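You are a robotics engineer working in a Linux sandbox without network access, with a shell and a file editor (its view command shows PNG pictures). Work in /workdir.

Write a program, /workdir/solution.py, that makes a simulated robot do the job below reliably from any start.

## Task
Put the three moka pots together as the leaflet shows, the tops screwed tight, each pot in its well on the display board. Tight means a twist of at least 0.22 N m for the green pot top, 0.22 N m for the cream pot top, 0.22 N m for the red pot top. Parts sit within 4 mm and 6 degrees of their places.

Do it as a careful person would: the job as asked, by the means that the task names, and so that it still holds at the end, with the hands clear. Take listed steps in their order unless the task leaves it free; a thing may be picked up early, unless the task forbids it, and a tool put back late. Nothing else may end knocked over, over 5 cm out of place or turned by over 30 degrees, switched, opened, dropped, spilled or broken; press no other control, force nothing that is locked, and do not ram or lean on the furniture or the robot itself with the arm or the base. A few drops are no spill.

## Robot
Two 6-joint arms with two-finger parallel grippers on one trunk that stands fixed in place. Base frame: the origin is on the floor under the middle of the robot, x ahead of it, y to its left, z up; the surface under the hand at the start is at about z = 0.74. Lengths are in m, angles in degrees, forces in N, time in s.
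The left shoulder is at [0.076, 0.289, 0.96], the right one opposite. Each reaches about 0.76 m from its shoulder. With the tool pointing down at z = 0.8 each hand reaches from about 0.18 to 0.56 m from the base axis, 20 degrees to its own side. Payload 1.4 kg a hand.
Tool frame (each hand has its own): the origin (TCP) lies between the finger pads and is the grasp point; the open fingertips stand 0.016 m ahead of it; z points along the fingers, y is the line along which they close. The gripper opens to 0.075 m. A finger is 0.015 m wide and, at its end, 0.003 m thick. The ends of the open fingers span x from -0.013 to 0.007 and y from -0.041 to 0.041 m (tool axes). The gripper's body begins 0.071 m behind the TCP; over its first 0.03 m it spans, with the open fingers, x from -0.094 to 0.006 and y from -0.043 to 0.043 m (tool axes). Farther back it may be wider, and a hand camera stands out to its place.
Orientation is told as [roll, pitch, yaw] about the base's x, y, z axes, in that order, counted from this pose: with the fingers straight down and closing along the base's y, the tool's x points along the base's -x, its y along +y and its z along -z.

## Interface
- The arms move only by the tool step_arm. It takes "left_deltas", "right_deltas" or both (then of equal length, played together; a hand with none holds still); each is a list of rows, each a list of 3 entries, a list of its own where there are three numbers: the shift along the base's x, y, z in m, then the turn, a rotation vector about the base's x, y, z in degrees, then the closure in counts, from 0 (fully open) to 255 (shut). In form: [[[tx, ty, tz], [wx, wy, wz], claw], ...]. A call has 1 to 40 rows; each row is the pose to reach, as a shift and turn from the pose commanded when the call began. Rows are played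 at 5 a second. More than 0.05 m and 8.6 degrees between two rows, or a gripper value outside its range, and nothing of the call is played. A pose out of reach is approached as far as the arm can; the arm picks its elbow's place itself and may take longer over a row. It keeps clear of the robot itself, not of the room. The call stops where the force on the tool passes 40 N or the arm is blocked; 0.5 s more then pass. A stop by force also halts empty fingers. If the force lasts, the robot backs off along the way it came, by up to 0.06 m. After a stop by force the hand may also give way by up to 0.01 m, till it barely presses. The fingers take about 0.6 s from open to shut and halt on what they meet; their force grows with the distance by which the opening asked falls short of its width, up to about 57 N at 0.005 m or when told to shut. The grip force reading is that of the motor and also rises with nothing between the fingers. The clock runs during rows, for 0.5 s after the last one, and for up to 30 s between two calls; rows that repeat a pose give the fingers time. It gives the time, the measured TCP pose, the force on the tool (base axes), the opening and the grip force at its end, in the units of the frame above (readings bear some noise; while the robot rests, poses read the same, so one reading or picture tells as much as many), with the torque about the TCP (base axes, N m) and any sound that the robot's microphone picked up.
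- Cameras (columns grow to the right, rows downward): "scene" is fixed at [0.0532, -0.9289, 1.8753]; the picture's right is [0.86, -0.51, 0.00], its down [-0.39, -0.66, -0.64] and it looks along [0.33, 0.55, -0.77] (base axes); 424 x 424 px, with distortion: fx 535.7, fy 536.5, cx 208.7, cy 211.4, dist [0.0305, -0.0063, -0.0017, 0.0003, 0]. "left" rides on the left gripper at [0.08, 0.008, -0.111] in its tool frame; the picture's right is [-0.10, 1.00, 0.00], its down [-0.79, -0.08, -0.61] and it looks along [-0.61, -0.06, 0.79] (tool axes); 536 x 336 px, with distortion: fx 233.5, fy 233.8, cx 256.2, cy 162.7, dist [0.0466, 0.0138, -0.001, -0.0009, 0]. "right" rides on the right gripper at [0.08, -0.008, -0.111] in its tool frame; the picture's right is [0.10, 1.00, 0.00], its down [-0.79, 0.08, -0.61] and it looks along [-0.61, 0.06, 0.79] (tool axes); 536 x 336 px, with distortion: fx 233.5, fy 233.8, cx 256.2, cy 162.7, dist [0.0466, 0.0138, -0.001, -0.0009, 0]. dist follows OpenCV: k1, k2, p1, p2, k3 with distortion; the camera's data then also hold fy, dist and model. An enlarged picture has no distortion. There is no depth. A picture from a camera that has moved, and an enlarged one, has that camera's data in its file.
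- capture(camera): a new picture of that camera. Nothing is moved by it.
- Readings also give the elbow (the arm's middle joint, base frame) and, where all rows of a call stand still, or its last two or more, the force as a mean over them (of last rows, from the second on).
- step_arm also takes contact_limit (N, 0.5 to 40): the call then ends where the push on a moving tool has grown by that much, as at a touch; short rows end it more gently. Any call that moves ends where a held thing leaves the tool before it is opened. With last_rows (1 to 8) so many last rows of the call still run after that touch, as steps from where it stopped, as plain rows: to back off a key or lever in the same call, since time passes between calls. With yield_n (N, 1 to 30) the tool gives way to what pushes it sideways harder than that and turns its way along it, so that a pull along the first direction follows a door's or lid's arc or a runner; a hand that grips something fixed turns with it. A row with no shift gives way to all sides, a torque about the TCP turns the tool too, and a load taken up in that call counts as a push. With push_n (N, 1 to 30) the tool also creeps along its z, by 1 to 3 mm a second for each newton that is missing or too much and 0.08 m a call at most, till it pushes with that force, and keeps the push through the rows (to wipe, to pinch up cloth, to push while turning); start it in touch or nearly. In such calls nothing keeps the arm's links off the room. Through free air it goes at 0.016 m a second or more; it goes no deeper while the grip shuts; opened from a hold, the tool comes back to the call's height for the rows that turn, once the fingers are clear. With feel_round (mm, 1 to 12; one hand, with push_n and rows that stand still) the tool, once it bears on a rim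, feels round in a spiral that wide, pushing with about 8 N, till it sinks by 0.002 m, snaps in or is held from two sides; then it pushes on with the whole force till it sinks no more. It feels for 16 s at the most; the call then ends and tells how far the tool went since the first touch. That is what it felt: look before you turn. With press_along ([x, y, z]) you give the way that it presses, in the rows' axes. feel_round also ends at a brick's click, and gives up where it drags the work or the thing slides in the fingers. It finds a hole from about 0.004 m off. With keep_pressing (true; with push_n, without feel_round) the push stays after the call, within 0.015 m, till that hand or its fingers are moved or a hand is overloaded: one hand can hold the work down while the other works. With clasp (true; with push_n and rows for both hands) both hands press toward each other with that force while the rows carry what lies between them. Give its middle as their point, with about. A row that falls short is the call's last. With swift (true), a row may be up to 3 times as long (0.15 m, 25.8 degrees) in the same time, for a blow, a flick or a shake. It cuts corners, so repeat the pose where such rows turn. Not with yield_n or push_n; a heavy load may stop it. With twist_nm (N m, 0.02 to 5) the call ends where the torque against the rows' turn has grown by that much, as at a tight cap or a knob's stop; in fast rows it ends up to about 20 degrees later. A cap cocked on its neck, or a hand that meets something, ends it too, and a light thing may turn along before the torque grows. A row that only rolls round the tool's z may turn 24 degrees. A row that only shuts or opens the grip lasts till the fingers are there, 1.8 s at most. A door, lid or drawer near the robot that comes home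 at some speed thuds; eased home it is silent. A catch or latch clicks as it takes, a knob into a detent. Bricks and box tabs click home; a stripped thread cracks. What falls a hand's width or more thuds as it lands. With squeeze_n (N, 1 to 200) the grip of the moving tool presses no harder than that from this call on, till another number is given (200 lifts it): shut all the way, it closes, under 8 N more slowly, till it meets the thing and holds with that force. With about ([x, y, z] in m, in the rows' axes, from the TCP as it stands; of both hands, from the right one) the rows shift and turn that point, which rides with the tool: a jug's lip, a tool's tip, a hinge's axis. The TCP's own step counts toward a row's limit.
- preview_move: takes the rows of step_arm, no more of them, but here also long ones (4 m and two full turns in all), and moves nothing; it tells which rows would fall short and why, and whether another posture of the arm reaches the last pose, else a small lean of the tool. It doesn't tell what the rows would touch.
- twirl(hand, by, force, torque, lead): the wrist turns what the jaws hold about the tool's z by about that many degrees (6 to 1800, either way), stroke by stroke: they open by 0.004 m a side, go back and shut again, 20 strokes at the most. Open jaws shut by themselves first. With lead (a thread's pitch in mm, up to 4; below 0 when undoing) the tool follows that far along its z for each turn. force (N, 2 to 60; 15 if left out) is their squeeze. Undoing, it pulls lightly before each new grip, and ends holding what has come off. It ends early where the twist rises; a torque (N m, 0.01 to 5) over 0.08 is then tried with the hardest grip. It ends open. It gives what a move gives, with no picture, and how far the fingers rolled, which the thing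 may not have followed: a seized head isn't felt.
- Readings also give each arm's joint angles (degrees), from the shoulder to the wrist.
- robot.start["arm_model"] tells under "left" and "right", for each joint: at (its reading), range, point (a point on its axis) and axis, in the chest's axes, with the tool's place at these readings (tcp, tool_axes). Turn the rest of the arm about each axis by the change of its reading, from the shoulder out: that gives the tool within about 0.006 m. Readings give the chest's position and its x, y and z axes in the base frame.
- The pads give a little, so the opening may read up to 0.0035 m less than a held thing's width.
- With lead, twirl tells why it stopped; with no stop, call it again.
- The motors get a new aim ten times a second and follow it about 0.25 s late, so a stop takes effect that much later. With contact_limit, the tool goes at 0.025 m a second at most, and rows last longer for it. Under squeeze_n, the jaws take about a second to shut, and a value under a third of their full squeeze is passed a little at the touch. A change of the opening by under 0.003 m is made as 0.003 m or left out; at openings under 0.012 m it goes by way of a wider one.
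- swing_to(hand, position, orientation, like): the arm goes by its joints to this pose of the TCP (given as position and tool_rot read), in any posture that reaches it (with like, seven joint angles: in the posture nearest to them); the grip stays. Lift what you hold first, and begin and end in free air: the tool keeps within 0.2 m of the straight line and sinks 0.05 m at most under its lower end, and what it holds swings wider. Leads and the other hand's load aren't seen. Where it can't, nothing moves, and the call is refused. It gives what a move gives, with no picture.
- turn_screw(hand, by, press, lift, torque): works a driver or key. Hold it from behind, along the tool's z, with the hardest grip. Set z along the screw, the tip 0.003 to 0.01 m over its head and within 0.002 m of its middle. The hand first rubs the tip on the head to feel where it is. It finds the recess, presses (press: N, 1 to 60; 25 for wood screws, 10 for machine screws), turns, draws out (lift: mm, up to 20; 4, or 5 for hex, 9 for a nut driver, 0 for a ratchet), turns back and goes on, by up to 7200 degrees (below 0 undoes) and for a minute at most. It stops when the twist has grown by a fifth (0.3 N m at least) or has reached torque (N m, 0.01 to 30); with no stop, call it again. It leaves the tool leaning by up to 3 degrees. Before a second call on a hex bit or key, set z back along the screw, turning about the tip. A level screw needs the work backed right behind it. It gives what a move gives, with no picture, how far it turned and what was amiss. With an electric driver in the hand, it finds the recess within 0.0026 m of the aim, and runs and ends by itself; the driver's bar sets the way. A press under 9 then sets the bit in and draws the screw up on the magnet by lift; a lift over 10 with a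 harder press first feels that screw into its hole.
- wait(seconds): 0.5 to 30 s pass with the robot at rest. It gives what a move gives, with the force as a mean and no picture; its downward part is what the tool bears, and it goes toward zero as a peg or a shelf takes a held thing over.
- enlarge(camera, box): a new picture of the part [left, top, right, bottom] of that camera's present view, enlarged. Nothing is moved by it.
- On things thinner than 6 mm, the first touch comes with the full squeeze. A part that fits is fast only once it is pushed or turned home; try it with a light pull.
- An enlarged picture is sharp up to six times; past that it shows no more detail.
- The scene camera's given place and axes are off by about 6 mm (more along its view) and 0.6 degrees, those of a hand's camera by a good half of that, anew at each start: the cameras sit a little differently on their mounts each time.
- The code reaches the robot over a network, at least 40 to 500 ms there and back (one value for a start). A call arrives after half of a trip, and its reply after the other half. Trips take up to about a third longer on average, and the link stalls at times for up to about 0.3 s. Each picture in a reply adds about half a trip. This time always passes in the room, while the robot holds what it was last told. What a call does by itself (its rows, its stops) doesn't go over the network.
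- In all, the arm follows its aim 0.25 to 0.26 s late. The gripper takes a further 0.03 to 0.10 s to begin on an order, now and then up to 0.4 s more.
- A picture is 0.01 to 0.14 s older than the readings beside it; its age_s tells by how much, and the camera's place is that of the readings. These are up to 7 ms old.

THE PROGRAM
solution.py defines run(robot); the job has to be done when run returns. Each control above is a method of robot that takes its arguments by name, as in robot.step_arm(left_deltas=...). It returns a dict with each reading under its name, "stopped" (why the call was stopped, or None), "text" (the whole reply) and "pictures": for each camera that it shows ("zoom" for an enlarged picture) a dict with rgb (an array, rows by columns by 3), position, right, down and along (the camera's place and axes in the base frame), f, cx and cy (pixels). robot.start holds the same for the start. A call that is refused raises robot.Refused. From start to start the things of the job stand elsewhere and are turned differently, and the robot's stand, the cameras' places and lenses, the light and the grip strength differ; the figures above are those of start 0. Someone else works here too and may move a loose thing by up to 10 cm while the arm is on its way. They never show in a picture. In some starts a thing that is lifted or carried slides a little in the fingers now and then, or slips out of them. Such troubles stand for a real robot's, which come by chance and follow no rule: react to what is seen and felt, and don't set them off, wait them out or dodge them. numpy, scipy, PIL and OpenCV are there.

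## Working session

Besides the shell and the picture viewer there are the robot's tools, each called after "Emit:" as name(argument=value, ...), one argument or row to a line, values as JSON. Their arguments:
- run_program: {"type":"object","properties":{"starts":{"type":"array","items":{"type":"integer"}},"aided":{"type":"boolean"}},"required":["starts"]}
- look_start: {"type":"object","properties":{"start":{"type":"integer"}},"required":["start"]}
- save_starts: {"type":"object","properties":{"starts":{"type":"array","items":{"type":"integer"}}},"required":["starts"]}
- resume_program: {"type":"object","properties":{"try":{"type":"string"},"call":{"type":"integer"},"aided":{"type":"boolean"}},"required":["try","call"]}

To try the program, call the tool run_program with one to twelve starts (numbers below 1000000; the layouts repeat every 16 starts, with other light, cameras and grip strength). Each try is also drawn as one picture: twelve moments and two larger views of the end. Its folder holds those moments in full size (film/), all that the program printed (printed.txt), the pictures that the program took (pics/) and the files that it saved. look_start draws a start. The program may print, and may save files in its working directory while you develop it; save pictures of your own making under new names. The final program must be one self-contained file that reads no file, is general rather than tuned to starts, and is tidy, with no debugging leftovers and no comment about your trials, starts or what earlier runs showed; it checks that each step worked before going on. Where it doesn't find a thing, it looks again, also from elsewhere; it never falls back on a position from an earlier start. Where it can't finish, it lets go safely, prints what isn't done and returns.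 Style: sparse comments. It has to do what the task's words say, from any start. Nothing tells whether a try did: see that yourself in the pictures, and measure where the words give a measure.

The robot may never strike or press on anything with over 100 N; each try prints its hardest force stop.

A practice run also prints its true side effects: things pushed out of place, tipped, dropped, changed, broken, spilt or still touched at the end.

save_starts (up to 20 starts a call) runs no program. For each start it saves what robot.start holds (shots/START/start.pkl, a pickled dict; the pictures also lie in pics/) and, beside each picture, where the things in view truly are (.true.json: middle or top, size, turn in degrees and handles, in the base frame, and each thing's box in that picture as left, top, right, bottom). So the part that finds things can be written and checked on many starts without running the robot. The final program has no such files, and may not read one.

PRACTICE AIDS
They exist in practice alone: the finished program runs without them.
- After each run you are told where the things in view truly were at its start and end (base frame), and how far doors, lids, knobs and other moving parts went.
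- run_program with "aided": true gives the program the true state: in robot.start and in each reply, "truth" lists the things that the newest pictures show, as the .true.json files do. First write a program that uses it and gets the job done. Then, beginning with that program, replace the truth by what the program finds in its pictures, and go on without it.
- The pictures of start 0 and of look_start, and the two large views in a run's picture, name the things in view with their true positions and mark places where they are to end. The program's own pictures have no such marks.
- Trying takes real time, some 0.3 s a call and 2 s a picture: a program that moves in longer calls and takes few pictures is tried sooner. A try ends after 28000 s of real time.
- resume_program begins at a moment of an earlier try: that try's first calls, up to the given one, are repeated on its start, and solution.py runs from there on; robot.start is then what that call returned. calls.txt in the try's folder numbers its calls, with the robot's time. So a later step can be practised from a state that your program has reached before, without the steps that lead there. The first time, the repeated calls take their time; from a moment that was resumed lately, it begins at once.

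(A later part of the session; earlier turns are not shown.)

```bash
cd /workdir && cat src/h_room.py src/d_model.py
```

```text
AREA = np.array([(*xy, TABLE + z) for xy in GRID[25:-30:16, 30:-30:16].reshape(-1, 2) for z in (0, 0.07)])
RACK_FEET = {"funnel": (0, 0.006), "plate": (0.018,)}
ANY_FOOT = (0, 0.006, 0.012, 0.019)
CLOSE = (135, 15, 403, 183)


class Room:
    """What is known of the robot's errors and of the things."""

    def __init__(self, robot):
        self.robot, self.estimate = robot, Filter()
        self.arms = [Arm(robot, self.estimate, name) for name in ("left", "right")]
        self.scene = Camera(self.estimate, robot, "scene")
        self.scene.put(View(robot.start["pictures"]["scene"]).given, spread(6, 6, 6, 0.5, 0.5, 0.5))
        self.board, self.leaflet = Frame(self.estimate, Board()), Frame(self.estimate, Leaflet())
        self.pots = [{kind: Frame(self.estimate, Round(kind, size)) for kind in KINDS} for size in range(3)]
        self.parts = [part for pot in self.pots for part in pot.values()]
        self.things, self.known = [self.leaflet, self.board, *self.parts], []
        self.feet = {part: RACK_FEET.get(part.shape.kind, (0,)) for part in self.parts}

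    def nearest_arm(self, point):
        return min(self.arms, key=lambda arm: norm(point - arm.chain.base))

    def hidden_by(self, arm, q):
        """The share of the table that the scene camera misses with the arm at these angles."""
        view = View(self.robot.start["pictures"]["scene"])
        view.cover([apply(inv(view.given), corners) for corners in arm.solids(q)])
        return 1 - sample(view.clear, view.project(apply(inv(view.given), AREA))).mean()

    def overview(self):
        view = self.scene.mosaic(AREA)
        view.cover([apply(inv(view.given), corners) for arm in self.arms for corners in arm.solids()])
        return Shot(view, self.scene)

    def placed(self):
        """All things that stand somewhere, the lost ones where they were seen last."""
        return [thing for thing in self.things if thing.local is not None and not thing.held]

    def lose(self, *things):
        self.known = [thing for thing in self.known if thing not in things]

    def vacant(self, shape, T, others):
        middle = apply(T, shape.mark / 2)
        return all(norm((middle - apply(part.pose, part.mark / 2))[:2]) > 0.8 * (shape.radius + part.shape.radius)
                   for part in self.parts if part in others and not part.held)

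    def adopt(self, shots, guesses, least):
        """Gives each thing the guessed place that the pictures bear out best."""
        scores = [judge(shots, thing.shape, T, self.known) for thing, T, _ in guesses]
        adopted = []
        for score, (thing, T, cov) in sorted(zip(scores, guesses), key=lambda s: -s[0]):
            if score > least and thing not in adopted and self.vacant(thing.shape, T, adopted):
                adopted.append(thing.put(T, cov))
        self.known += adopted

    def guesses(self, shots, part, feet):
        cov = spread(10, 10, 3, 1, 1, 0) if len(feet) > 1 else spread(10, 10, 0.3, 0.05, 0.05, 0)
        return [(part, T, cov) for foot in feet for T in [
            T for T in round_guesses(shots, part.shape, TABLE + foot) if self.vacant(part.shape, T, self.known)][:4]]

    def identify(self, shots, wanted):
        self.lose(*wanted)
        cov = spread(10, 10, 0.3, 0.05, 0.05, 1.5)
        if self.leaflet in wanted:
            self.adopt(shots, [(self.leaflet, leaflet_guess(some, self.leaflet.shape), cov) for some in (shots[:1], shots)], -1)
        if self.board in wanted:
            self.adopt(shots, [(self.board, T, cov) for T in board_guesses(shots, self.board.shape)], 0.25)
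        self.adopt(shots, [guess for part in self.parts if part in wanted
                           for guess in self.guesses(shots, part, self.feet[part])], 0.33)
        self.learn(shots)

    def retrieve(self, shots, part, seat):
        """Finds a lost part near its last place: standing, lying, or fallen into its seat."""
        self.feet[part] = ANY_FOOT
        guesses = self.guesses(shots, part, ANY_FOOT) + [(part, pose(seat), spread(2, 2, 2.5, 3, 3, 0))]
        for lean in part.shape.leans:
            guesses += [(part, T, spread(4, 4, 2, 6, 6, 6)) for T in lying_guesses(shots, part.shape, lean, part.at)
                        if self.vacant(part.shape, T, self.known)][:8]
        self.adopt(shots, [guess for guess in guesses if norm(guess[1][:2, 3] - part.at[:2]) < 0.2], 0.3)
        self.learn(shots)

    def learn(self, shots, handles=True):
        sights = {}
        for shot in shots:
            for thing, sight in shot.observe([thing for thing in self.known if thing is not self.leaflet]).items():
                if sight.credible or thing not in sights:
                    sights[thing] = sight
        for thing, sight in sights.items():
            if handles and sight.credible and thing.shape.kind == "top":
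                turn, contrast = handle_turn(shots, thing)
                if contrast > 0.25:
                    thing.local = thing.local @ pose(R=rot_z(turn))
        return sights

    def look(self, arm, box=None, at=()):
        """Learns from a new picture, which has to show these things about where they are thought to be."""
        shot = Shot(arm.picture(box), arm.camera)
        sights = self.learn([shot], box is None)

        def amiss(thing):
            return thing in sights and sights[thing].share > 0.25 and not sights[thing].credible

        for thing in filter(amiss, at):
            self.estimate.loosen(thing, spread(5, 5, 0, 0, 0, 1) if thing is self.board else spread(5, 5, 4, 6, 6, 0))
            arm.chain.drift(self.estimate, 0.1)
            sights = self.learn([shot], box is None)
            if amiss(thing):
                self.lose(self.board if isinstance(thing.parent, Frame) else thing)
                raise Trouble(f"the {thing.shape.name} is not where it was")
        return shot

    def clearance(self, poses, gap, load=None, ignore=()):
        """For each pose of a hand, the least distance from it and its load to anything else."""
        centres, radii = Gripper(gap).balls()
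        if load is not None:
            centres, radii = np.vstack([centres, load]), np.vstack([radii, np.zeros((len(load), 1))])
        pts = np.array([apply(T, centres) for T in poses])
        from_chest = pts - self.robot.start["chest position"]
        distances = [np.max([from_chest[..., 0] - 0.15, np.abs(from_chest[..., 1]) - 0.4, from_chest[..., 2] + 0.07], 0),
                     pts[..., 2] - TABLE + 0.1 * (radii[:, 0] == 0)]
        distances += [thing.shape.distance(apply(inv(thing.pose), pts))
                      for thing in self.placed() if thing not in ignore]
        return (np.min(distances, 0) - radii[:, 0]).min(1)


# ---------------------------------------------------------------- estimation

def spread(*sigmas):
    """Covariance of a pose from three sigmas in mm and three in degrees."""
    return np.diag((np.array(sigmas, float) * ([0.001] * 3 + [DEG] * 3)) ** 2)


def motion(A, B, point):
    """The small motion about a point that takes pose A to pose B."""
    M = B @ inv(A)
    return np.concatenate([apply(M, point) - point, rotvec(M[:3, :3])])


def twice(R):
    return np.kron(np.eye(2), R)


def lever(arm):
    """Carries a small motion over to a pivot that lies farther by this arm."""
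    M = np.eye(6)
    M[:3, 3:] = np.cross(np.eye(3), arm).T
    return M


class Filter:
    """One Kalman filter over the errors of the arms, the cameras and the things."""

    def __init__(self):
        self.cov = np.zeros((0, 0))
        self.slots = {}

    def reset(self, owner, cov):
        if owner not in self.slots:
            self.slots[owner] = slice(len(self.cov), len(self.cov) + len(cov))
            self.cov = np.pad(self.cov, (0, len(cov)))
        s = self.slots[owner]
        self.cov[s] = self.cov[:, s] = 0
        self.cov[s, s] = cov

    def loosen(self, owner, cov):
        self.cov[self.slots[owner], self.slots[owner]] += cov

    def slope(self, frame, against, point):
        """How the motion of one frame against another depends on all errors."""
        J = np.zeros((6, len(self.cov)))
        for sign, f in ((1, frame), (-1, against)):
            while f is not None:
                J[:, self.slots[f]] += sign * f.slope(point)
                f = f.parent
        return J

    def update(self, J, information, pull):
        gain = self.cov @ J.T @ np.linalg.inv(np.eye(len(J)) + information @ J @ self.cov @ J.T)
        self.cov -= gain @ information @ J @ self.cov
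        self.cov = (self.cov + self.cov.T) / 2
        change = gain @ pull
        for owner, s in self.slots.items():
            owner.correct(change[s])


class Frame:
    """An uncertain pose, in the room or riding on another frame."""

    def __init__(self, estimate, shape=None):
        self.estimate, self.shape = estimate, shape
        self.local, self.parent = None, None
        self.mark = np.zeros(3) if shape is None else shape.mark

    def put(self, local, cov, parent=None):
        self.local, self.parent = local, parent
        self.estimate.reset(self, cov)
        return self

    @property
    def pose(self):
        return self.local if self.parent is None else self.parent.pose @ self.local

    @property
    def at(self):
        return self.pose[:3, 3]

    @property
    def held(self):
        return isinstance(self.parent, Chain)

    def slope(self, point):
        M = lever(point - apply(self.pose, self.mark))
        return M if self.parent is None else M @ twice(self.parent.pose[:3, :3])

    def correct(self, x):
        self.local = shifted(self.local, x, apply(self.local, self.mark))


class Chain:
    """The links of an arm, and the errors by which the hand's true pose differs from its reading."""

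    parent = None
    axes = np.array([(0, 0, 1), (0, 1, 0), (0, 1, 0), (0, 1, 0), (1, 0, 0), (0, 0, 1)], float)
    links = np.array([(0, 0, 0), (0.02, 0, 0), (0, 0, 0.264), (0.245, 0, 0.06), (0, 0, -0.074), (0, 0, 0)])
    wrist = np.array([0.044, 0, 0.1663])
    sigmas = np.concatenate([[0.0045] * 3, [0.001] * 18, DEG * np.array(
        [2, 2, 2, 2, 2, 4] + [0.15] * 6 + [0, 1, 1, 10, 10, 0] + [0.8, 0.8])])

    def __init__(self, estimate, side, chest):
        self.base = np.asarray(chest) + (0.06, 0.3 * side, 0)
        ends = DEG * np.array([[148 * side, -88, -62, -178, -88, -118], [-173 * side, 118, 85, -2, 88, 118]])
        self.low, self.high = ends.min(0), ends.max(0)
        self.errors = np.zeros(len(self.sigmas))
        self.angles, self.pose, self.slopes = None, None, None
        estimate.reset(self, np.diag(self.sigmas ** 2))

    def frames(self, q, shifts=np.zeros((7, 3)), lean=(0, 0)):
        out = [pose(self.base, rot((*lean, 0)))]
        for link, shift, axis, angle in zip(self.links, shifts, self.axes, q):
            out.append(out[-1] @ pose(link + shift, rot(axis * angle)))
        return out[1:] + [out[-1] @ pose(shifts[6] - self.wrist)]

    def solve(self, T):
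        """Joint angles of a pose as it is read; the arm is stretched out toward one that is too far."""
        w = apply(T, self.wrist) - self.base
        swing = math.atan2(w[1], w[0])
        M = rot_z(-swing) @ T[:3, :3]
        pitch = math.atan2(M[0, 2], M[2, 2])
        upper, fore, drop = self.links[2, 2], norm(self.links[3]), -self.links[4, 2]
        r, z = norm(w[:2]) - self.links[1, 0] + drop * math.sin(pitch), w[2] + drop * math.cos(pitch)
        d = min(max(math.hypot(r, z), 0.05), upper + fore - 1e-6)
        shoulder = math.atan2(r, z) - math.acos((upper ** 2 + d * d - fore ** 2) / (2 * upper * d))
        elbow = (math.asin((upper ** 2 + fore ** 2 - d * d) / (2 * upper * fore))
                 + math.atan2(self.links[3, 2], self.links[3, 0]))
        return np.array([swing, shoulder, elbow, pitch - shoulder - elbow,
                         -math.asin(np.clip(M[1, 2], -1, 1)), math.atan2(M[1, 0], M[1, 1])])

    def truly(self, q, errors=None):
        shifts, offsets, gains, sags, lean = np.split(self.errors if errors is None else errors, (21, 27, 33, 39))
        frames = np.array(self.frames(q))
        axes = np.einsum("kij,kj->ki", frames[:6, :3, :3], self.axes)
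        loads = np.cross(axes, apply(frames[6], (0.044, 0, 0.1)) - frames[:6, :3, 3])[:, 2]
        return self.frames(q + offsets + gains * q + sags * loads, shifts.reshape(7, 3), lean)[6]

    def angles_for(self, T, margin=0.0):
        """The angles to command so that the hand truly gets to T; None if there are none."""
        aim = T
        for _ in range(3):
            q = self.solve(aim)
            aim = self.frames(q)[6] @ inv(self.truly(q)) @ T
        q = self.solve(aim)
        return q if (q > self.low + margin).all() and (q < self.high - margin).all() else None

    def heading(self, point):
        return math.atan2(point[1] - self.base[1], point[0] - self.base[0])

    def drift(self, estimate, share):
        estimate.loosen(self, np.diag((share * self.sigmas) ** 2))

    def set(self, q):
        self.angles, self.pose, self.slopes = q, self.truly(q), None

    def slope(self, point):
        if self.slopes is None:
            self.slopes = np.array([motion(self.pose, self.truly(self.angles, self.errors + e), self.pose[:3, 3])
                                    for e in 1e-5 * np.eye(len(self.errors))]).T / 1e-5
        return lever(point - self.pose[:3, 3]) @ self.slopes

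    def correct(self, x):
        self.errors += x
        self.pose = self.truly(self.angles)


def search(view, pts, tangents, weights, pivot, cov, count=120, step=1.5):
    """The likely motion about the pivot that lays the outline best on the picture's edges."""
    pick = slice(None, None, max(1, len(pts) // count))
    pts, tangents, weights = pts[pick], tangents[pick], weights[pick] / weights[pick].sum()
    values, vectors = np.linalg.eigh(cov)
    root = vectors * np.sqrt(np.maximum(values, 0))
    J = edge_slopes(view, pts, tangents, pivot)[2] @ root
    values, vectors = np.linalg.eigh(2 * J.T @ (J * weights[:, None]))
    pixels, ways = np.sqrt(np.maximum(values[3:], 1e-9)), (root @ vectors[:, 3:]).T
    best, extent, pitch = np.zeros(3), 3.5 * pixels, step
    while np.prod(2 * (extent // pitch) + 1) > 6000:
        pitch *= 1.2
    while True:
        axes = [np.arange(-(e // pitch), e // pitch + 1) * pitch / p for e, p in zip(extent, pixels)]
        grid = best + np.stack(np.meshgrid(*axes), -1).reshape(-1, 3)
        x = grid @ ways
        R = Rotation.from_rotvec(x[:, 3:]).as_matrix().transpose(0, 2, 1)
        traced = view.trace((pts - pivot) @ R + (pivot + x[:, :3])[:, None], tangents @ R)
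        score = view.support(*traced, 0.9 * 1.5 ** round(math.log(pitch / step, 1.5))) @ weights
        best = grid[(score * np.exp(-0.015 * (grid ** 2).sum(1))).argmax()]
        if pitch <= step:
            return best @ ways
        extent, pitch = np.minimum(extent, 1.5 * pitch), max(step, pitch / 2.5)


Fit = namedtuple("Fit", "information pull quality share points")


def fit(view, shape, T, cov, blockers=()):
    """Lays a shape that is expected at T (camera frame) on the picture.

    Gives the information and pull of its edges, their quality, and the share and number of them in view.
    """
    pivot = apply(T, shape.mark)
    spacing = float(np.clip(3 * norm(pivot) / view.focal[0], 0.001, 0.003))
    pts, tangents, weights, share = visible_outline(view, shape, T, blockers, spacing)
    if len(pts) < 20:
        return None
    x = search(view, pts, tangents, weights, pivot, cov)
    for reaches in ((3, 2.2), (1.8, 1.5, 1.5)):
        placed = shifted(T, x, pivot)
        pts, tangents, weights, share = visible_outline(view, shape, placed, blockers, spacing)
        if len(pts) < 20:
            return None
        for reach in reaches:
            M = shifted(T, x, pivot) @ inv(placed)
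            outline = apply(M, pts), tangents @ M[:3, :3].T
            information, pull = edge_equations(view, *outline, weights, pivot + x[:3], reach)
            pull = pull + information @ x
            x = cov @ np.linalg.solve(np.eye(6) + information @ cov, pull)
    uv, normals = view.trace(*outline)
    quality = float(view.support(uv, normals) @ balanced(normals, weights))
    return Fit(information, pull, quality, share, len(pts))
```

```bash
cd /workdir && wc -l runs/020_start*/log.txt && grep -n "PICK\|TROUBLE\|FIND\|END" runs/020_start32/log.txt | cut -c1-150 | head -40
```

```text
   852 runs/020_start32/log.txt
   685 runs/020_start35/log.txt
   865 runs/020_start39/log.txt
  2402 total
13:#38 p25 t67 PICK large boiler left tilt 55 yaw -28 cost 60
28:#62 p31 t139 PICK medium boiler right tilt 15 yaw 58 cost 19
43:#85 p37 t187 PICK small boiler left tilt 25 yaw -26 cost 29
58:#108 p43 t229 PICK large funnel right tilt 20 yaw 16 cost 23
73:#131 p49 t274 PICK medium funnel left tilt 25 yaw -19 cost 29
88:#153 p55 t316 PICK small funnel right tilt 35 yaw 5 cost 36
103:#175 p61 t360 PICK large plate right tilt 0 yaw -32 cost 4
118:#198 p67 t397 PICK medium plate right tilt 5 yaw 8 cost 6
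133:#221 p73 t434 PICK small plate right tilt 0 yaw -73 cost 10
148:#244 p79 t472 PICK red top right tilt 20 yaw -25 cost 28
160:#266 p84 t517 PICK red top right tilt 0 yaw -43 cost 1
172:#285 p89 t553 PICK red top right tilt 0 yaw -44 cost 0
184:#304 p94 t589 PICK red top right tilt 0 yaw -44 cost 0
196:#323 p99 t625 TROUBLE in mount the red top did not go into its place
198:#325 p99 t630 PICK red top right tilt 0 yaw -44 cost 0
210:#344 p104 t665 PICK red top right tilt 0 yaw -44 cost 1
222:#363 p109 t700 PICK red top right tilt 0 yaw -44 cost 1
234:#382 p114 t734 PICK red top right tilt 0 yaw -44 cost 0
246:#401 p119 t768 TROUBLE in mount the red top did not go into its place
248:#403 p119 t773 PICK red top right tilt 0 yaw -44 cost 0
260:#422 p124 t806 PICK red top right tilt 0 yaw -43 cost 0
272:#441 p129 t842 PICK red top right tilt 0 yaw -44 cost 0
284:#460 p134 t879 PICK red top right tilt 0 yaw -44 cost 0
296:#479 p139 t915 TROUBLE in mount the red top did not go into its place
298:#481 p139 t920 PICK cream top right tilt 0 yaw -21 cost 0
310:#500 p144 t955 PICK cream top right tilt 0 yaw -21 cost 0
322:#519 p149 t990 PICK cream top right tilt 0 yaw -21 cost 0
334:#538 p154 t1025 PICK cream top right tilt 0 yaw -21 cost 0
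346:#557 p159 t1060 TROUBLE in mount the cream top did not go into its place
348:#559 p159 t1064 PICK cream top right tilt 0 yaw -21 cost 0
360:#578 p164 t1097 PICK cream top right tilt 0 yaw -21 cost 0
372:#597 p169 t1132 PICK cream top right tilt 0 yaw -20 cost 0
384:#616 p174 t1166 PICK cream top right tilt 0 yaw -21 cost 0
396:#635 p179 t1200 TROUBLE in mount the cream top did not go into its place
398:#637 p179 t1204 PICK cream top right tilt 0 yaw -21 cost 0
410:#656 p184 t1237 PICK cream top right tilt 0 yaw -21 cost 0
422:#675 p189 t1272 PICK cream top right tilt 0 yaw -21 cost 0
434:#694 p194 t1308 PICK cream top right tilt 0 yaw -21 cost 0
446:#713 p199 t1344 TROUBLE in mount the cream top did not go into its place
448:#715 p199 t1348 PICK green top right tilt 15 yaw -6 cost 22
```

```bash
cd /workdir && sed -n 148,172p runs/020_start32/log.txt | cut -c1-190; echo; grep -n "TROUBLE\|FIND\|END\|EVENT\|retrieve" runs/020_start3[25]/log.txt | grep -v "did not go into" | cut -c1-220
```

```text
#244 p79 t472 PICK red top right tilt 20 yaw -25 cost 28
#247 p80 t482   see 0.70 0.99 red top [ 541.2 -529.1  740.3] tilt 0.0 yaw 59 | err [  7.   10.2   0.3] tilt 0 yaw 58 
#250 p81 t486   see 0.69 0.89 red top [ 541.2 -529.   740.4] tilt 0.0 yaw 59 | err [  7.   10.3   0.4] tilt 0 yaw 58 
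#251 p81 t489   creep miss [-0.3  0.3 -0.2] r lag [-1.6  0.5  0.1] -0.1 F [-9.9  5.3 -0.6] Tz -0.01 gap 37.2
#252 p81 t491   creep miss [ 1.2 -0.1  1.3] r lag [-0.4  0.4  1.3] -0.1 F [-0.2 -1.1  1.8] Tz 0.01 gap 37.2
#253 p81 t497   hold 2.4 r lag [-0.8  0.4  1. ] -0.1 F [ 0.7 -1.6  2.1] Tz -0.03 gap 54.5
#254 p81 t498  put [ 270. -500.  740.] yaw -54
#258 p82 t505   see 0.71 0.69 red top [ 258.5 -483.   799.2] tilt 0.6 yaw 31 | err [ 6.   8.7  0.2] tilt 1 yaw 31 in hand [-25.    0.1 -75.8]
#261 p83 t510   see 0.73 0.55 red top [ 268.2 -497.1  750.6] tilt 0.8 yaw 31 | err [ 5.7  8.6 -0.4] tilt 1 yaw 31 in hand [-24.9   0.1 -76.3]
#262 p83 t512   creep miss [-0.   0.4 -0.5] r lag [-1.5  2.3 -1.6] 0.2 F [ 0.9  1.5  0.2] Tz -0.07 gap 54.6
#263 p83 t514   creep miss [ 0.4 -0.6  1.1] r lag [-1.1  1.8 -0.4] 0.2 F [ 0.5  0.6  0.9] Tz -0.03 gap 54.6
#266 p84 t517   see 0.67 0.87 red top [ 270.2 -499.2  739.9] tilt 0.1 yaw 31 | err [ 5.7  8.5 -0.1] tilt 0 yaw 31 
#266 p84 t517 PICK red top right tilt 0 yaw -43 cost 1
#268 p85 t523   see 0.60 0.97 red top [ 270.2 -499.2  740. ] tilt 0.1 yaw 31 | err [ 5.6  8.4 -0. ] tilt 0 yaw 31 
#271 p86 t527   see 0.75 0.84 red top [ 270.3 -499.2  739.8] tilt 0.1 yaw 31 | err [ 5.7  8.5 -0.2] tilt 0 yaw 31 
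#272 p86 t530   creep miss [ 0.3 -1.3  1. ] r lag [ 0.1 -0.9  0.7] -0.1 F [ 0.2 -0.6  1.9] Tz 0.01 gap 37.1
#273 p86 t532   creep miss [ 0.2  0.3 -0.5] r lag [ 0.3 -0.6  0.2] 0.1 F [-1.1  1.1  1.8] Tz 0.02 gap 37.1
#274 p86 t538   hold -0.0 r lag [ 0.4  0.3 -0.7] 0.2 F [-2.2  1.8  1.5] Tz 0.00 gap 52.1
#275 p86 t539  put [ 270. -500.  740.] yaw -44
#277 p87 t541   see 0.75 0.69 red top [ 271.3 -500.4  798.2] tilt 0.3 yaw 31 | err [ 5.8  8.1  0.2] tilt 0 yaw 30 in hand [  8.   -0.4 -78.8]
#280 p88 t546   see 0.78 0.54 red top [ 270.3 -499.7  752.2] tilt 0.2 yaw 31 | err [ 5.9  7.8  0.2] tilt 0 yaw 30 in hand [  8.   -0.3 -79.1]
#281 p88 t549   creep miss [ 0.2 -0.4  0.2] r lag [ 0.4  0.1  0.3] 0.1 F [ 3.  -0.8 -1.9] Tz 0.01 gap 52.1
#282 p88 t550   creep miss [ 0.4 -0.2  0.2] r lag [ 0.8 -0.1  0.5] 0.1 F [-0.6  1.4  5.1] Tz 0.00 gap 52.1
#285 p89 t553   see 0.75 0.76 red top [ 269.9 -500.1  740.3] tilt 0.0 yaw 31 | err [ 5.4  8.4  0.3] tilt 0 yaw 30 
#285 p89 t553 PICK red top right tilt 0 yaw -44 cost 0

runs/020_start32/log.txt:450:#720 p201 t1357 TROUBLE in look the green top is not where it was
runs/020_start32/log.txt:452:#722 p201 t1362 FIND green top
runs/020_start32/log.txt:457:#730 p205 t1371 retrieve True green top [ 613.6 -402.7  740.4] tilt 0.3 yaw -0 | err [ 5.4  9.3  0.4] tilt 0 yaw -27
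runs/020_start32/log.txt:469:#749 p209 t1416 EVENT {'heard': 'thud'}
runs/020_start32/log.txt:470:#751 p210 t1418 TROUBLE in look the green top is not where it was
runs/020_start32/log.txt:472:#753 p210 t1423 FIND green top
runs/020_start32/log.txt:477:#762 p214 t1440 retrieve False green top [ 198.9   55.3  734.5] tilt 10.3 yaw 84 | err [-147.1  303.8  760.5] tilt 87 yaw 50
runs/020_start32/log.txt:490:#800 p239 t1505 TROUBLE in find the green top was not found
runs/020_start32/log.txt:792:#1270 p359 t2412 FIND green top
runs/020_start32/log.txt:797:#1279 p363 t2426 retrieve False green top [ 198.6   55.3  734.7] tilt 10.3 yaw 84 | err [-147.3  303.7  760.7] tilt 87 yaw 50
runs/020_start32/log.txt:810:#1317 p388 t2489 TROUBLE in find the green top was not found
runs/020_start32/log.txt:812:#1319 p388 t2521 FIND green top
runs/020_start32/log.txt:817:#1328 p392 t2536 retrieve False green top [ 198.6   55.5  734.7] tilt 10.3 yaw 84 | err [-147.4  303.9  760.7] tilt 87 yaw 50
runs/020_start32/log.txt:830:#1366 p417 t2601 TROUBLE in find the green top was not found
runs/020_start32/log.txt:832:#1368 p417 t2627 FIND green top
runs/020_start32/log.txt:837:#1377 p421 t2642 retrieve False green top [ 198.6   55.5  734.7] tilt 10.3 yaw 84 | err [-147.3  303.9  760.7] tilt 87 yaw 50
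runs/020_start32/log.txt:850:#1415 p446 t2707 TROUBLE in find the green top was not found
runs/020_start32/log.txt:852:#1418 p446 t2736 END cpu 514
runs/020_start35/log.txt:318:#520 p150 t874 EVENT {'heard': 'thud, thud'}
runs/020_start35/log.txt:319:#521 p151 t874 TROUBLE in look the cream top is not where it was
runs/020_start35/log.txt:321:#523 p151 t879 FIND cream top
runs/020_start35/log.txt:326:#531 p155 t887 retrieve False cream top [ 227.8 -479.4  737.9] tilt 1.9 yaw -102 | err [ 583.8  607.9  766.9] tilt 87 yaw -155
runs/020_start35/log.txt:339:#574 p185 t941 TROUBLE in find the cream top was not found
runs/020_start35/log.txt:341:#576 p185 t964 FIND cream top
runs/020_start35/log.txt:346:#584 p189 t973 retrieve False cream top [ 227.8 -479.3  737.8] tilt 1.9 yaw -102 | err [ 583.8  608.   766.8] tilt 87 yaw -155
runs/020_start35/log.txt:359:#627 p219 t1024 TROUBLE in find the cream top was not found
runs/020_start35/log.txt:372:#650 p224 t1081 TROUBLE in look the green top is not where it was
runs/020_start35/log.txt:374:#651 p224 t1084 EVENT {'heard': 'thud'}
runs/020_start35/log.txt:375:#652 p224 t1085 FIND green top
runs/020_start35/log.txt:380:#661 p228 t1102 retrieve False green top [ 207.   196.5  728.4] tilt 9.0 yaw 72 | err [-414.9   -0.8  754.4] tilt 87 yaw -23
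runs/020_start35/log.txt:393:#704 p258 t1156 TROUBLE in find the green top was not found
runs/020_start35/log.txt:395:#706 p258 t1184 FIND green top
runs/020_start35/log.txt:400:#715 p262 t1197 retrieve False green top [ 206.3  196.3  728.6] tilt 8.9 yaw 72 | err [-415.6   -1.   754.6] tilt 87 yaw -23
runs/020_start35/log.txt:413:#758 p292 t1254 TROUBLE in find the green top was not found
runs/020_start35/log.txt:565:#994 p352 t1682 FIND cream top
runs/020_start35/log.txt:570:#1002 p356 t1690 retrieve False cream top [ 227.8 -479.4  737.8] tilt 1.9 yaw -102 | err [ 583.9  607.9  766.8] tilt 87 yaw -155
runs/020_start35/log.txt:583:#1045 p386 t1744 TROUBLE in find the cream top was not found
runs/020_start35/log.txt:585:#1047 p386 t1776 FIND cream top
runs/020_start35/log.txt:590:#1055 p390 t1785 retrieve False cream top [ 227.8 -479.4  737.9] tilt 1.9 yaw -102 | err [ 583.9  607.9  766.9] tilt 87 yaw -155
runs/020_start35/log.txt:603:#1098 p420 t1838 TROUBLE in find the cream top was not found
runs/020_start35/log.txt:605:#1100 p420 t1864 FIND cream top
runs/020_start35/log.txt:610:#1108 p424 t1873 retrieve False cream top [ 227.8 -479.4  737.9] tilt 1.9 yaw -102 | err [ 583.8  608.   766.9] tilt 87 yaw -155
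runs/020_start35/log.txt:623:#1151 p454 t1926 TROUBLE in find the cream top was not found
runs/020_start35/log.txt:625:#1153 p454 t1958 FIND green top
runs/020_start35/log.txt:630:#1162 p458 t1972 retrieve False green top [ 206.4  196.1  728.4] tilt 8.9 yaw 72 | err [-415.5   -1.2  754.4] tilt 87 yaw -23
runs/020_start35/log.txt:643:#1205 p488 t2031 TROUBLE in find the green top was not found
runs/020_start35/log.txt:645:#1207 p488 t2058 FIND green top
runs/020_start35/log.txt:650:#1216 p492 t2071 retrieve False green top [ 206.5  196.1  728.4] tilt 8.9 yaw 72 | err [-415.4   -1.2  754.4] tilt 87 yaw -23
runs/020_start35/log.txt:663:#1259 p522 t2126 TROUBLE in find the green top was not found
runs/020_start35/log.txt:665:#1261 p522 t2156 FIND green top
runs/020_start35/log.txt:670:#1270 p526 t2169 retrieve False green top [ 206.5  196.2  728.3] tilt 8.9 yaw 72 | err [-415.4   -1.1  754.3] tilt 87 yaw -23
runs/020_start35/log.txt:683:#1313 p556 t2225 TROUBLE in find the green top was not found
runs/020_start35/log.txt:685:#1316 p556 t2255 END cpu 627
```

```bash
cd /workdir && grep -n "TROUBLE\|FIND\|END\|EVENT\|retrieve" runs/020_start39/log.txt | grep -v "did not go into" | cut -c1-220
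```

```text
30:#67 p33 t118 TROUBLE in look the medium boiler is not where it was
32:#69 p33 t121 FIND medium boiler
37:#77 p37 t127 retrieve True medium boiler [ 297.   246.3  738.3] tilt 0.2 yaw 0 | err [ 4.  -6.7 -1.7] tilt 0 yaw 149
170:#277 p89 t406 TROUBLE in look the small funnel is not where it was
172:#277 p89 t406 FIND display board
186:#316 p114 t470 TROUBLE in mount the small plate slipped
188:#318 p114 t472 FIND small plate
189:#320 p114 t478 EVENT {'heard': 'thud'}
194:#327 p118 t484 retrieve False small plate [ 165.7  421.   740. ] tilt 0.0 | err [-216.3  -74.     0. ] tilt 0 yaw 70
233:#396 p151 t589 TROUBLE in hold the fingers missed the small plate
243:#406 p153 t604 TROUBLE in hold the fingers missed the small plate
253:#416 p155 t620 TROUBLE in hold the fingers missed the small plate
263:#426 p157 t635 TROUBLE in hold the fingers missed the small plate
865:#1367 p397 t1995 END cpu 420
```

```bash
cd /workdir && sed -n 448,471p runs/020_start32/log.txt | cut -c1-190; echo; sed -n 306,320p runs/020_start35/log.txt | cut -c1-190; echo; sed -n 360,375p runs/020_start35/log.txt | cut -c1-190; echo;  sed -n 155,196p runs/020_start39/log.txt | cut -c1-190
```

```text
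#715 p199 t1348 PICK green top right tilt 15 yaw -6 cost 22
#717 p200 t1353   see 0.68 1.00 green top [ 571.6 -355.1  739.8] tilt 0.1 yaw -26 | err [ 5.5  9.1 -0.2] tilt 0 yaw -26 
#720 p201 t1357 TROUBLE in look the green top is not where it was
#720 p201 t1357 RECOVER
#722 p201 t1362 FIND green top
#724 p202 t1364   credible 1 doubt []
#726 p203 t1366   credible 3 doubt []
#728 p204 t1369   credible 5 doubt []
#730 p205 t1371   credible 2 doubt []
#730 p205 t1371 retrieve True green top [ 613.6 -402.7  740.4] tilt 0.3 yaw -0 | err [ 5.4  9.3  0.4] tilt 0 yaw -27
#730 p205 t1371 PICK green top right tilt 25 yaw -11 cost 35
#732 p206 t1382   see 0.71 1.00 green top [ 613.4 -402.4  740.6] tilt 0.3 yaw -0 | err [ 5.2  9.6  0.6] tilt 0 yaw -27 
#735 p207 t1386   see 0.75 0.92 green top [ 613.5 -402.1  740.6] tilt 0.5 yaw 0 | err [ 5.3  9.9  0.6] tilt 0 yaw -27 
#736 p207 t1389   creep miss [ 0.7 -0.3  1.3] r lag [-0.3  1.1  0.4] 0.2 F [-1.1  0.4  1.3] Tz -0.01 gap 21.1
#737 p207 t1390   creep miss [ 0.3 -0.4  1. ] r lag [-0.1  0.7  1.3] 0.2 F [-0.8 -0.3  3.1] Tz -0.01 gap 21.1
#738 p207 t1396   hold 2.3 r lag [-0.1  0.9 -0.4] 0.3 F [ 4.9 -1.4  3.2] Tz 0.02 gap 38.4
#739 p207 t1398  put [ 230.   60.  740.] yaw 75
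#743 p208 t1406   see 0.73 0.59 green top [ 224.4   37.5  797.2] tilt 0.8 yaw 85 | err [ 3.3  5.8  0.2] tilt 1 yaw 58 in hand [-24.1  -1.2 -57.1]
#746 p209 t1411   see 0.76 0.51 green top [ 231.6   58.7  750.9] tilt 0.4 yaw 85 | err [ 2.4  6.   0.9] tilt 1 yaw 58 in hand [-24.   -1.3 -57.2]
#747 p209 t1414   creep miss [-1.5 -0.1 -0. ] r lag [-0.1 -0.9 -0.9] 0.1 F [ 1.2  1.3  1. ] Tz 0.05 gap 38.5
#748 p209 t1415   creep miss [ 0.2 -0.2  0.8] r lag [ 0.1 -1.2 -0.1] -0.2 F [ 0.  -0.5  1.5] Tz -0.03 gap 38.5
#749 p209 t1416 EVENT {'heard': 'thud'}
#751 p210 t1418 TROUBLE in look the green top is not where it was
#751 p210 t1418 RECOVER

#498 p146 t835 RECOVER
#500 p146 t839 PICK cream top right tilt 0 yaw -22 cost 1
#502 p147 t844   see 0.72 0.94 cream top [ 439.1 -450.3  740.1] tilt 0.0 yaw -77 | err [-3.8  4.9  0.1] tilt 0 yaw -79 
#505 p148 t848   see 0.83 0.86 cream top [ 439.2 -450.3  740.1] tilt 0.0 yaw -77 | err [-3.7  4.9  0.1] tilt 0 yaw -79 
#506 p148 t850   creep miss [ 1.1 -1.1  0.6] r lag [-0.4 -0.5  2.2] -0.3 F [-0.2 -0.2  1.4] Tz 0.02 gap 29.0
#507 p148 t852   creep miss [ 0.5  0.5 -0.1] r lag [ 0.1 -0.   2.1] -0.1 F [-1.6  0.1  1.6] Tz -0.01 gap 29.0
#508 p148 t857   hold 1.0 r lag [ 0.2 -0.1  1.6] -0.1 F [ 4.9 -2.   3.9] Tz -0.05 gap 45.1
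#509 p148 t859  put [ 230. -480.  740.] yaw -47
#513 p149 t864   see 0.64 0.65 cream top [ 229.  -478.8  803.3] tilt 0.2 yaw -102 | err [-2.7  3.5 -0.7] tilt 0 yaw -104 in hand [  6.7  -0.3 -71.3]
#516 p150 t868   see 0.73 0.53 cream top [ 229.8 -480.2  752.3] tilt 0.2 yaw -102 | err [-3.8  3.1 -0.7] tilt 0 yaw -104 in hand [  6.8  -0.3 -71.2]
#517 p150 t870   creep miss [-0.2  0.3 -0.2] r lag [-0.6  0.   0.1] 0.0 F [-2.   1.1  0.7] Tz 0.02 gap 45.1
#518 p150 t871   creep miss [ 0.2 -0.3  0.6] r lag [-0.4 -0.3  0.7] 0.0 F [ 0.5  0.   0.5] Tz 0.00 gap 45.1
#520 p150 t874 EVENT {'heard': 'thud, thud'}
#521 p151 t874 TROUBLE in look the cream top is not where it was
#521 p151 t874 RECOVER

#627 p219 t1024 RECOVER
#629 p219 t1045 PICK green top right tilt 15 yaw -0 cost 21
#631 p220 t1050   see 0.71 1.00 green top [ 525.8 -299.7  739.9] tilt 0.0 yaw 1 | err [-4.2  6.3 -0.1] tilt 0 yaw 0 
#634 p221 t1054   see 0.82 0.90 green top [ 525.8 -299.7  739.9] tilt 0.0 yaw 1 | err [-4.2  6.3 -0.1] tilt 0 yaw 0 
#635 p221 t1056   creep miss [-0.  -0.8 -0. ] r lag [-1.5  0.1  0.4] 0.1 F [-7.5 -0.3  1.3] Tz -0.03 gap 20.6
#636 p221 t1058   creep miss [ 0.8 -0.3  0.9] r lag [-0.8 -0.2  1.2] 0.2 F [ 0.6 -0.1  2.8] Tz 0.02 gap 20.6
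#637 p221 t1064   hold 3.6 r lag [-0.6 -0.2  1.2] 0.0 F [-6.2 -0.1  1.5] Tz 0.04 gap 39.6
#638 p221 t1065  put [ 230.  200.  740.] yaw 71
#642 p222 t1072   see 0.77 0.61 green top [ 225.6  184.9  796.7] tilt 0.8 yaw 72 | err [-6.9  3.3  0.7] tilt 1 yaw 71 in hand [-12.8  -0.3 -62.9]
#645 p223 t1075   see 0.81 0.51 green top [ 228.9  197.4  751.8] tilt 0.4 yaw 72 | err [-7.5  2.8 -1.2] tilt 1 yaw 71 in hand [-12.8  -0.3 -62.8]
#646 p223 t1077   creep miss [ 0.2  1.9  0.2] r lag [-0.5 -0.3 -0.2] 0.1 F [ -3.7 -10.9  -0.7] Tz 0.03 gap 39.6
#647 p223 t1078   creep miss [-0.3 -0.4 -0.3] r lag [-0.9 -0.7 -0.5] 0.1 F [  3.2  10.4   0.6] Tz 0.00 gap 39.6
#650 p224 t1081 TROUBLE in look the green top is not where it was
#650 p224 t1081 RECOVER
#651 p224 t1084 EVENT {'heard': 'thud'}
#652 p224 t1085 FIND green top

#256 p83 t383   see 0.58 0.85 small plate [ 365.1  124.   894.9] tilt 4.6 | err [ 3.1 -6.  -0.1] tilt 1 yaw 154 in hand [  1.5  -0.1 -19.6]
#256 p83 t383   see 0.67 0.92 small funnel [ 292.8   57.2  761.2] tilt 0.1 | err [ 1.8 -4.8  0.2] tilt 0 yaw -62 
#258 p84 t385   see 0.52 0.85 small plate [ 290.8   58.8  865.8] tilt 1.9 | err [ 3.8 -7.2 -0.2] tilt 4 yaw 154 in hand [  1.7  -0.2 -20.6]
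#261 p85 t388   see 0.69 0.89 small plate [ 295.    54.9  817.2] tilt 5.6 | err [ 6.  -8.1 -1.8] tilt 6 yaw 154 in hand [  3.4  -0.2 -22.8]
#262 p85 t389   creep miss [ 0.2  0.  -1.2] l lag [ 0.9 -0.1  0.3] -0.1 F [-3.8  2.9 -0.4] Tz 0.02 gap 44.2
#263 p85 t390   creep miss [ 0.4  0.4  0.8] l lag [ 1.3  0.3  1.1] -0.1 F [-0.2 -0.7  1.6] Tz 0.02 gap 44.2
#266 p86 t393   see 0.56 0.87 small plate [ 295.4   53.4  799.4] tilt 1.2 | err [ 4.4 -7.6 -2.6] tilt 0 yaw 155 
#266 p86 t393  NOT SEATED small plate [-0.7 -4.5 -3. ] 1.0 base small funnel [ 293.    57.2  761.2] tilt 0.1 | err [ 2.  -4.8  0.2] tilt 0 yaw -62
#266 p86 t393 PICK small plate left tilt 0 yaw -46 cost 2
#268 p87 t395   see 0.40 0.88 small plate [ 295.2   53.6  799.8] tilt 1.4 | err [ 4.2 -7.4 -2.2] tilt 0 yaw 155 
#271 p88 t398   see 0.60 0.87 small plate [ 295.4   53.7  799.4] tilt 1.5 | err [ 4.4 -7.3 -2.6] tilt 0 yaw 155 
#272 p88 t400   creep miss [ 0.3 -0.5  0.6] l lag [ 0.6 -0.2  1.5] -0.0 F [-0.1  1.3  1.6] Tz 0.00 gap 65.2
#273 p88 t401   creep miss [ 0.5 -0.4  0.1] l lag [ 1.2 -0.6  1.7] -0.0 F [-0.2 -0.3  1.8] Tz 0.00 gap 65.2
#274 p88 t404   hold 0.8 l lag [ 0.9 -0.4  0.5] -0.0 F [ 1.2  0.4 -0.1] Tz -0.02 gap 46.6
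#275 p88 t405  put None yaw -46
#277 p89 t406 TROUBLE in look the small funnel is not where it was
#277 p89 t406 RECOVER
#277 p89 t406 FIND display board
#294 p104 t414 identify 1 missing [] [] median err [-0.5 -4.9 -0. ]
#296 p105 t424   credible 2 doubt ['cream lid 0.04']
#298 p106 t427   credible 2 doubt []
#300 p107 t429   credible 5 doubt []
#302 p108 t431   credible 3 doubt ['small boiler -0.04', 'small funnel 0.19']
#304 p109 t433   credible 10 doubt ['small funnel 0.15']
#307 p110 t440   credible 7 doubt []
#309 p111 t442   credible 2 doubt []
#311 p112 t444   credible 2 doubt ['small boiler 0.02', 'small funnel 0.09']
#313 p113 t447   credible 3 doubt ['small boiler 0.01', 'small funnel 0.20']
#315 p114 t449   credible 10 doubt ['small boiler -0.03']
#315 p114 t449 identify 11 missing [] [] median err [-0.3 -4.9 -0. ]
#315 p114 t449  put None yaw 56
#316 p114 t470 TROUBLE in mount the small plate slipped
#316 p114 t470 RECOVER
#318 p114 t472 FIND small plate
#320 p114 t478 EVENT {'heard': 'thud'}
#321 p115 t478   credible 2 doubt []
#323 p116 t480   credible 2 doubt []
#325 p117 t482   credible 2 doubt []
#327 p118 t484   credible 2 doubt []
#327 p118 t484 retrieve False small plate [ 165.7  421.   740. ] tilt 0.0 | err [-216.3  -74.     0. ] tilt 0 yaw 70
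#344 p133 t491 identify 1 missing [] [] median err [ 0.5 -5.1 -0. ]
#346 p134 t500   credible 3 doubt []
```

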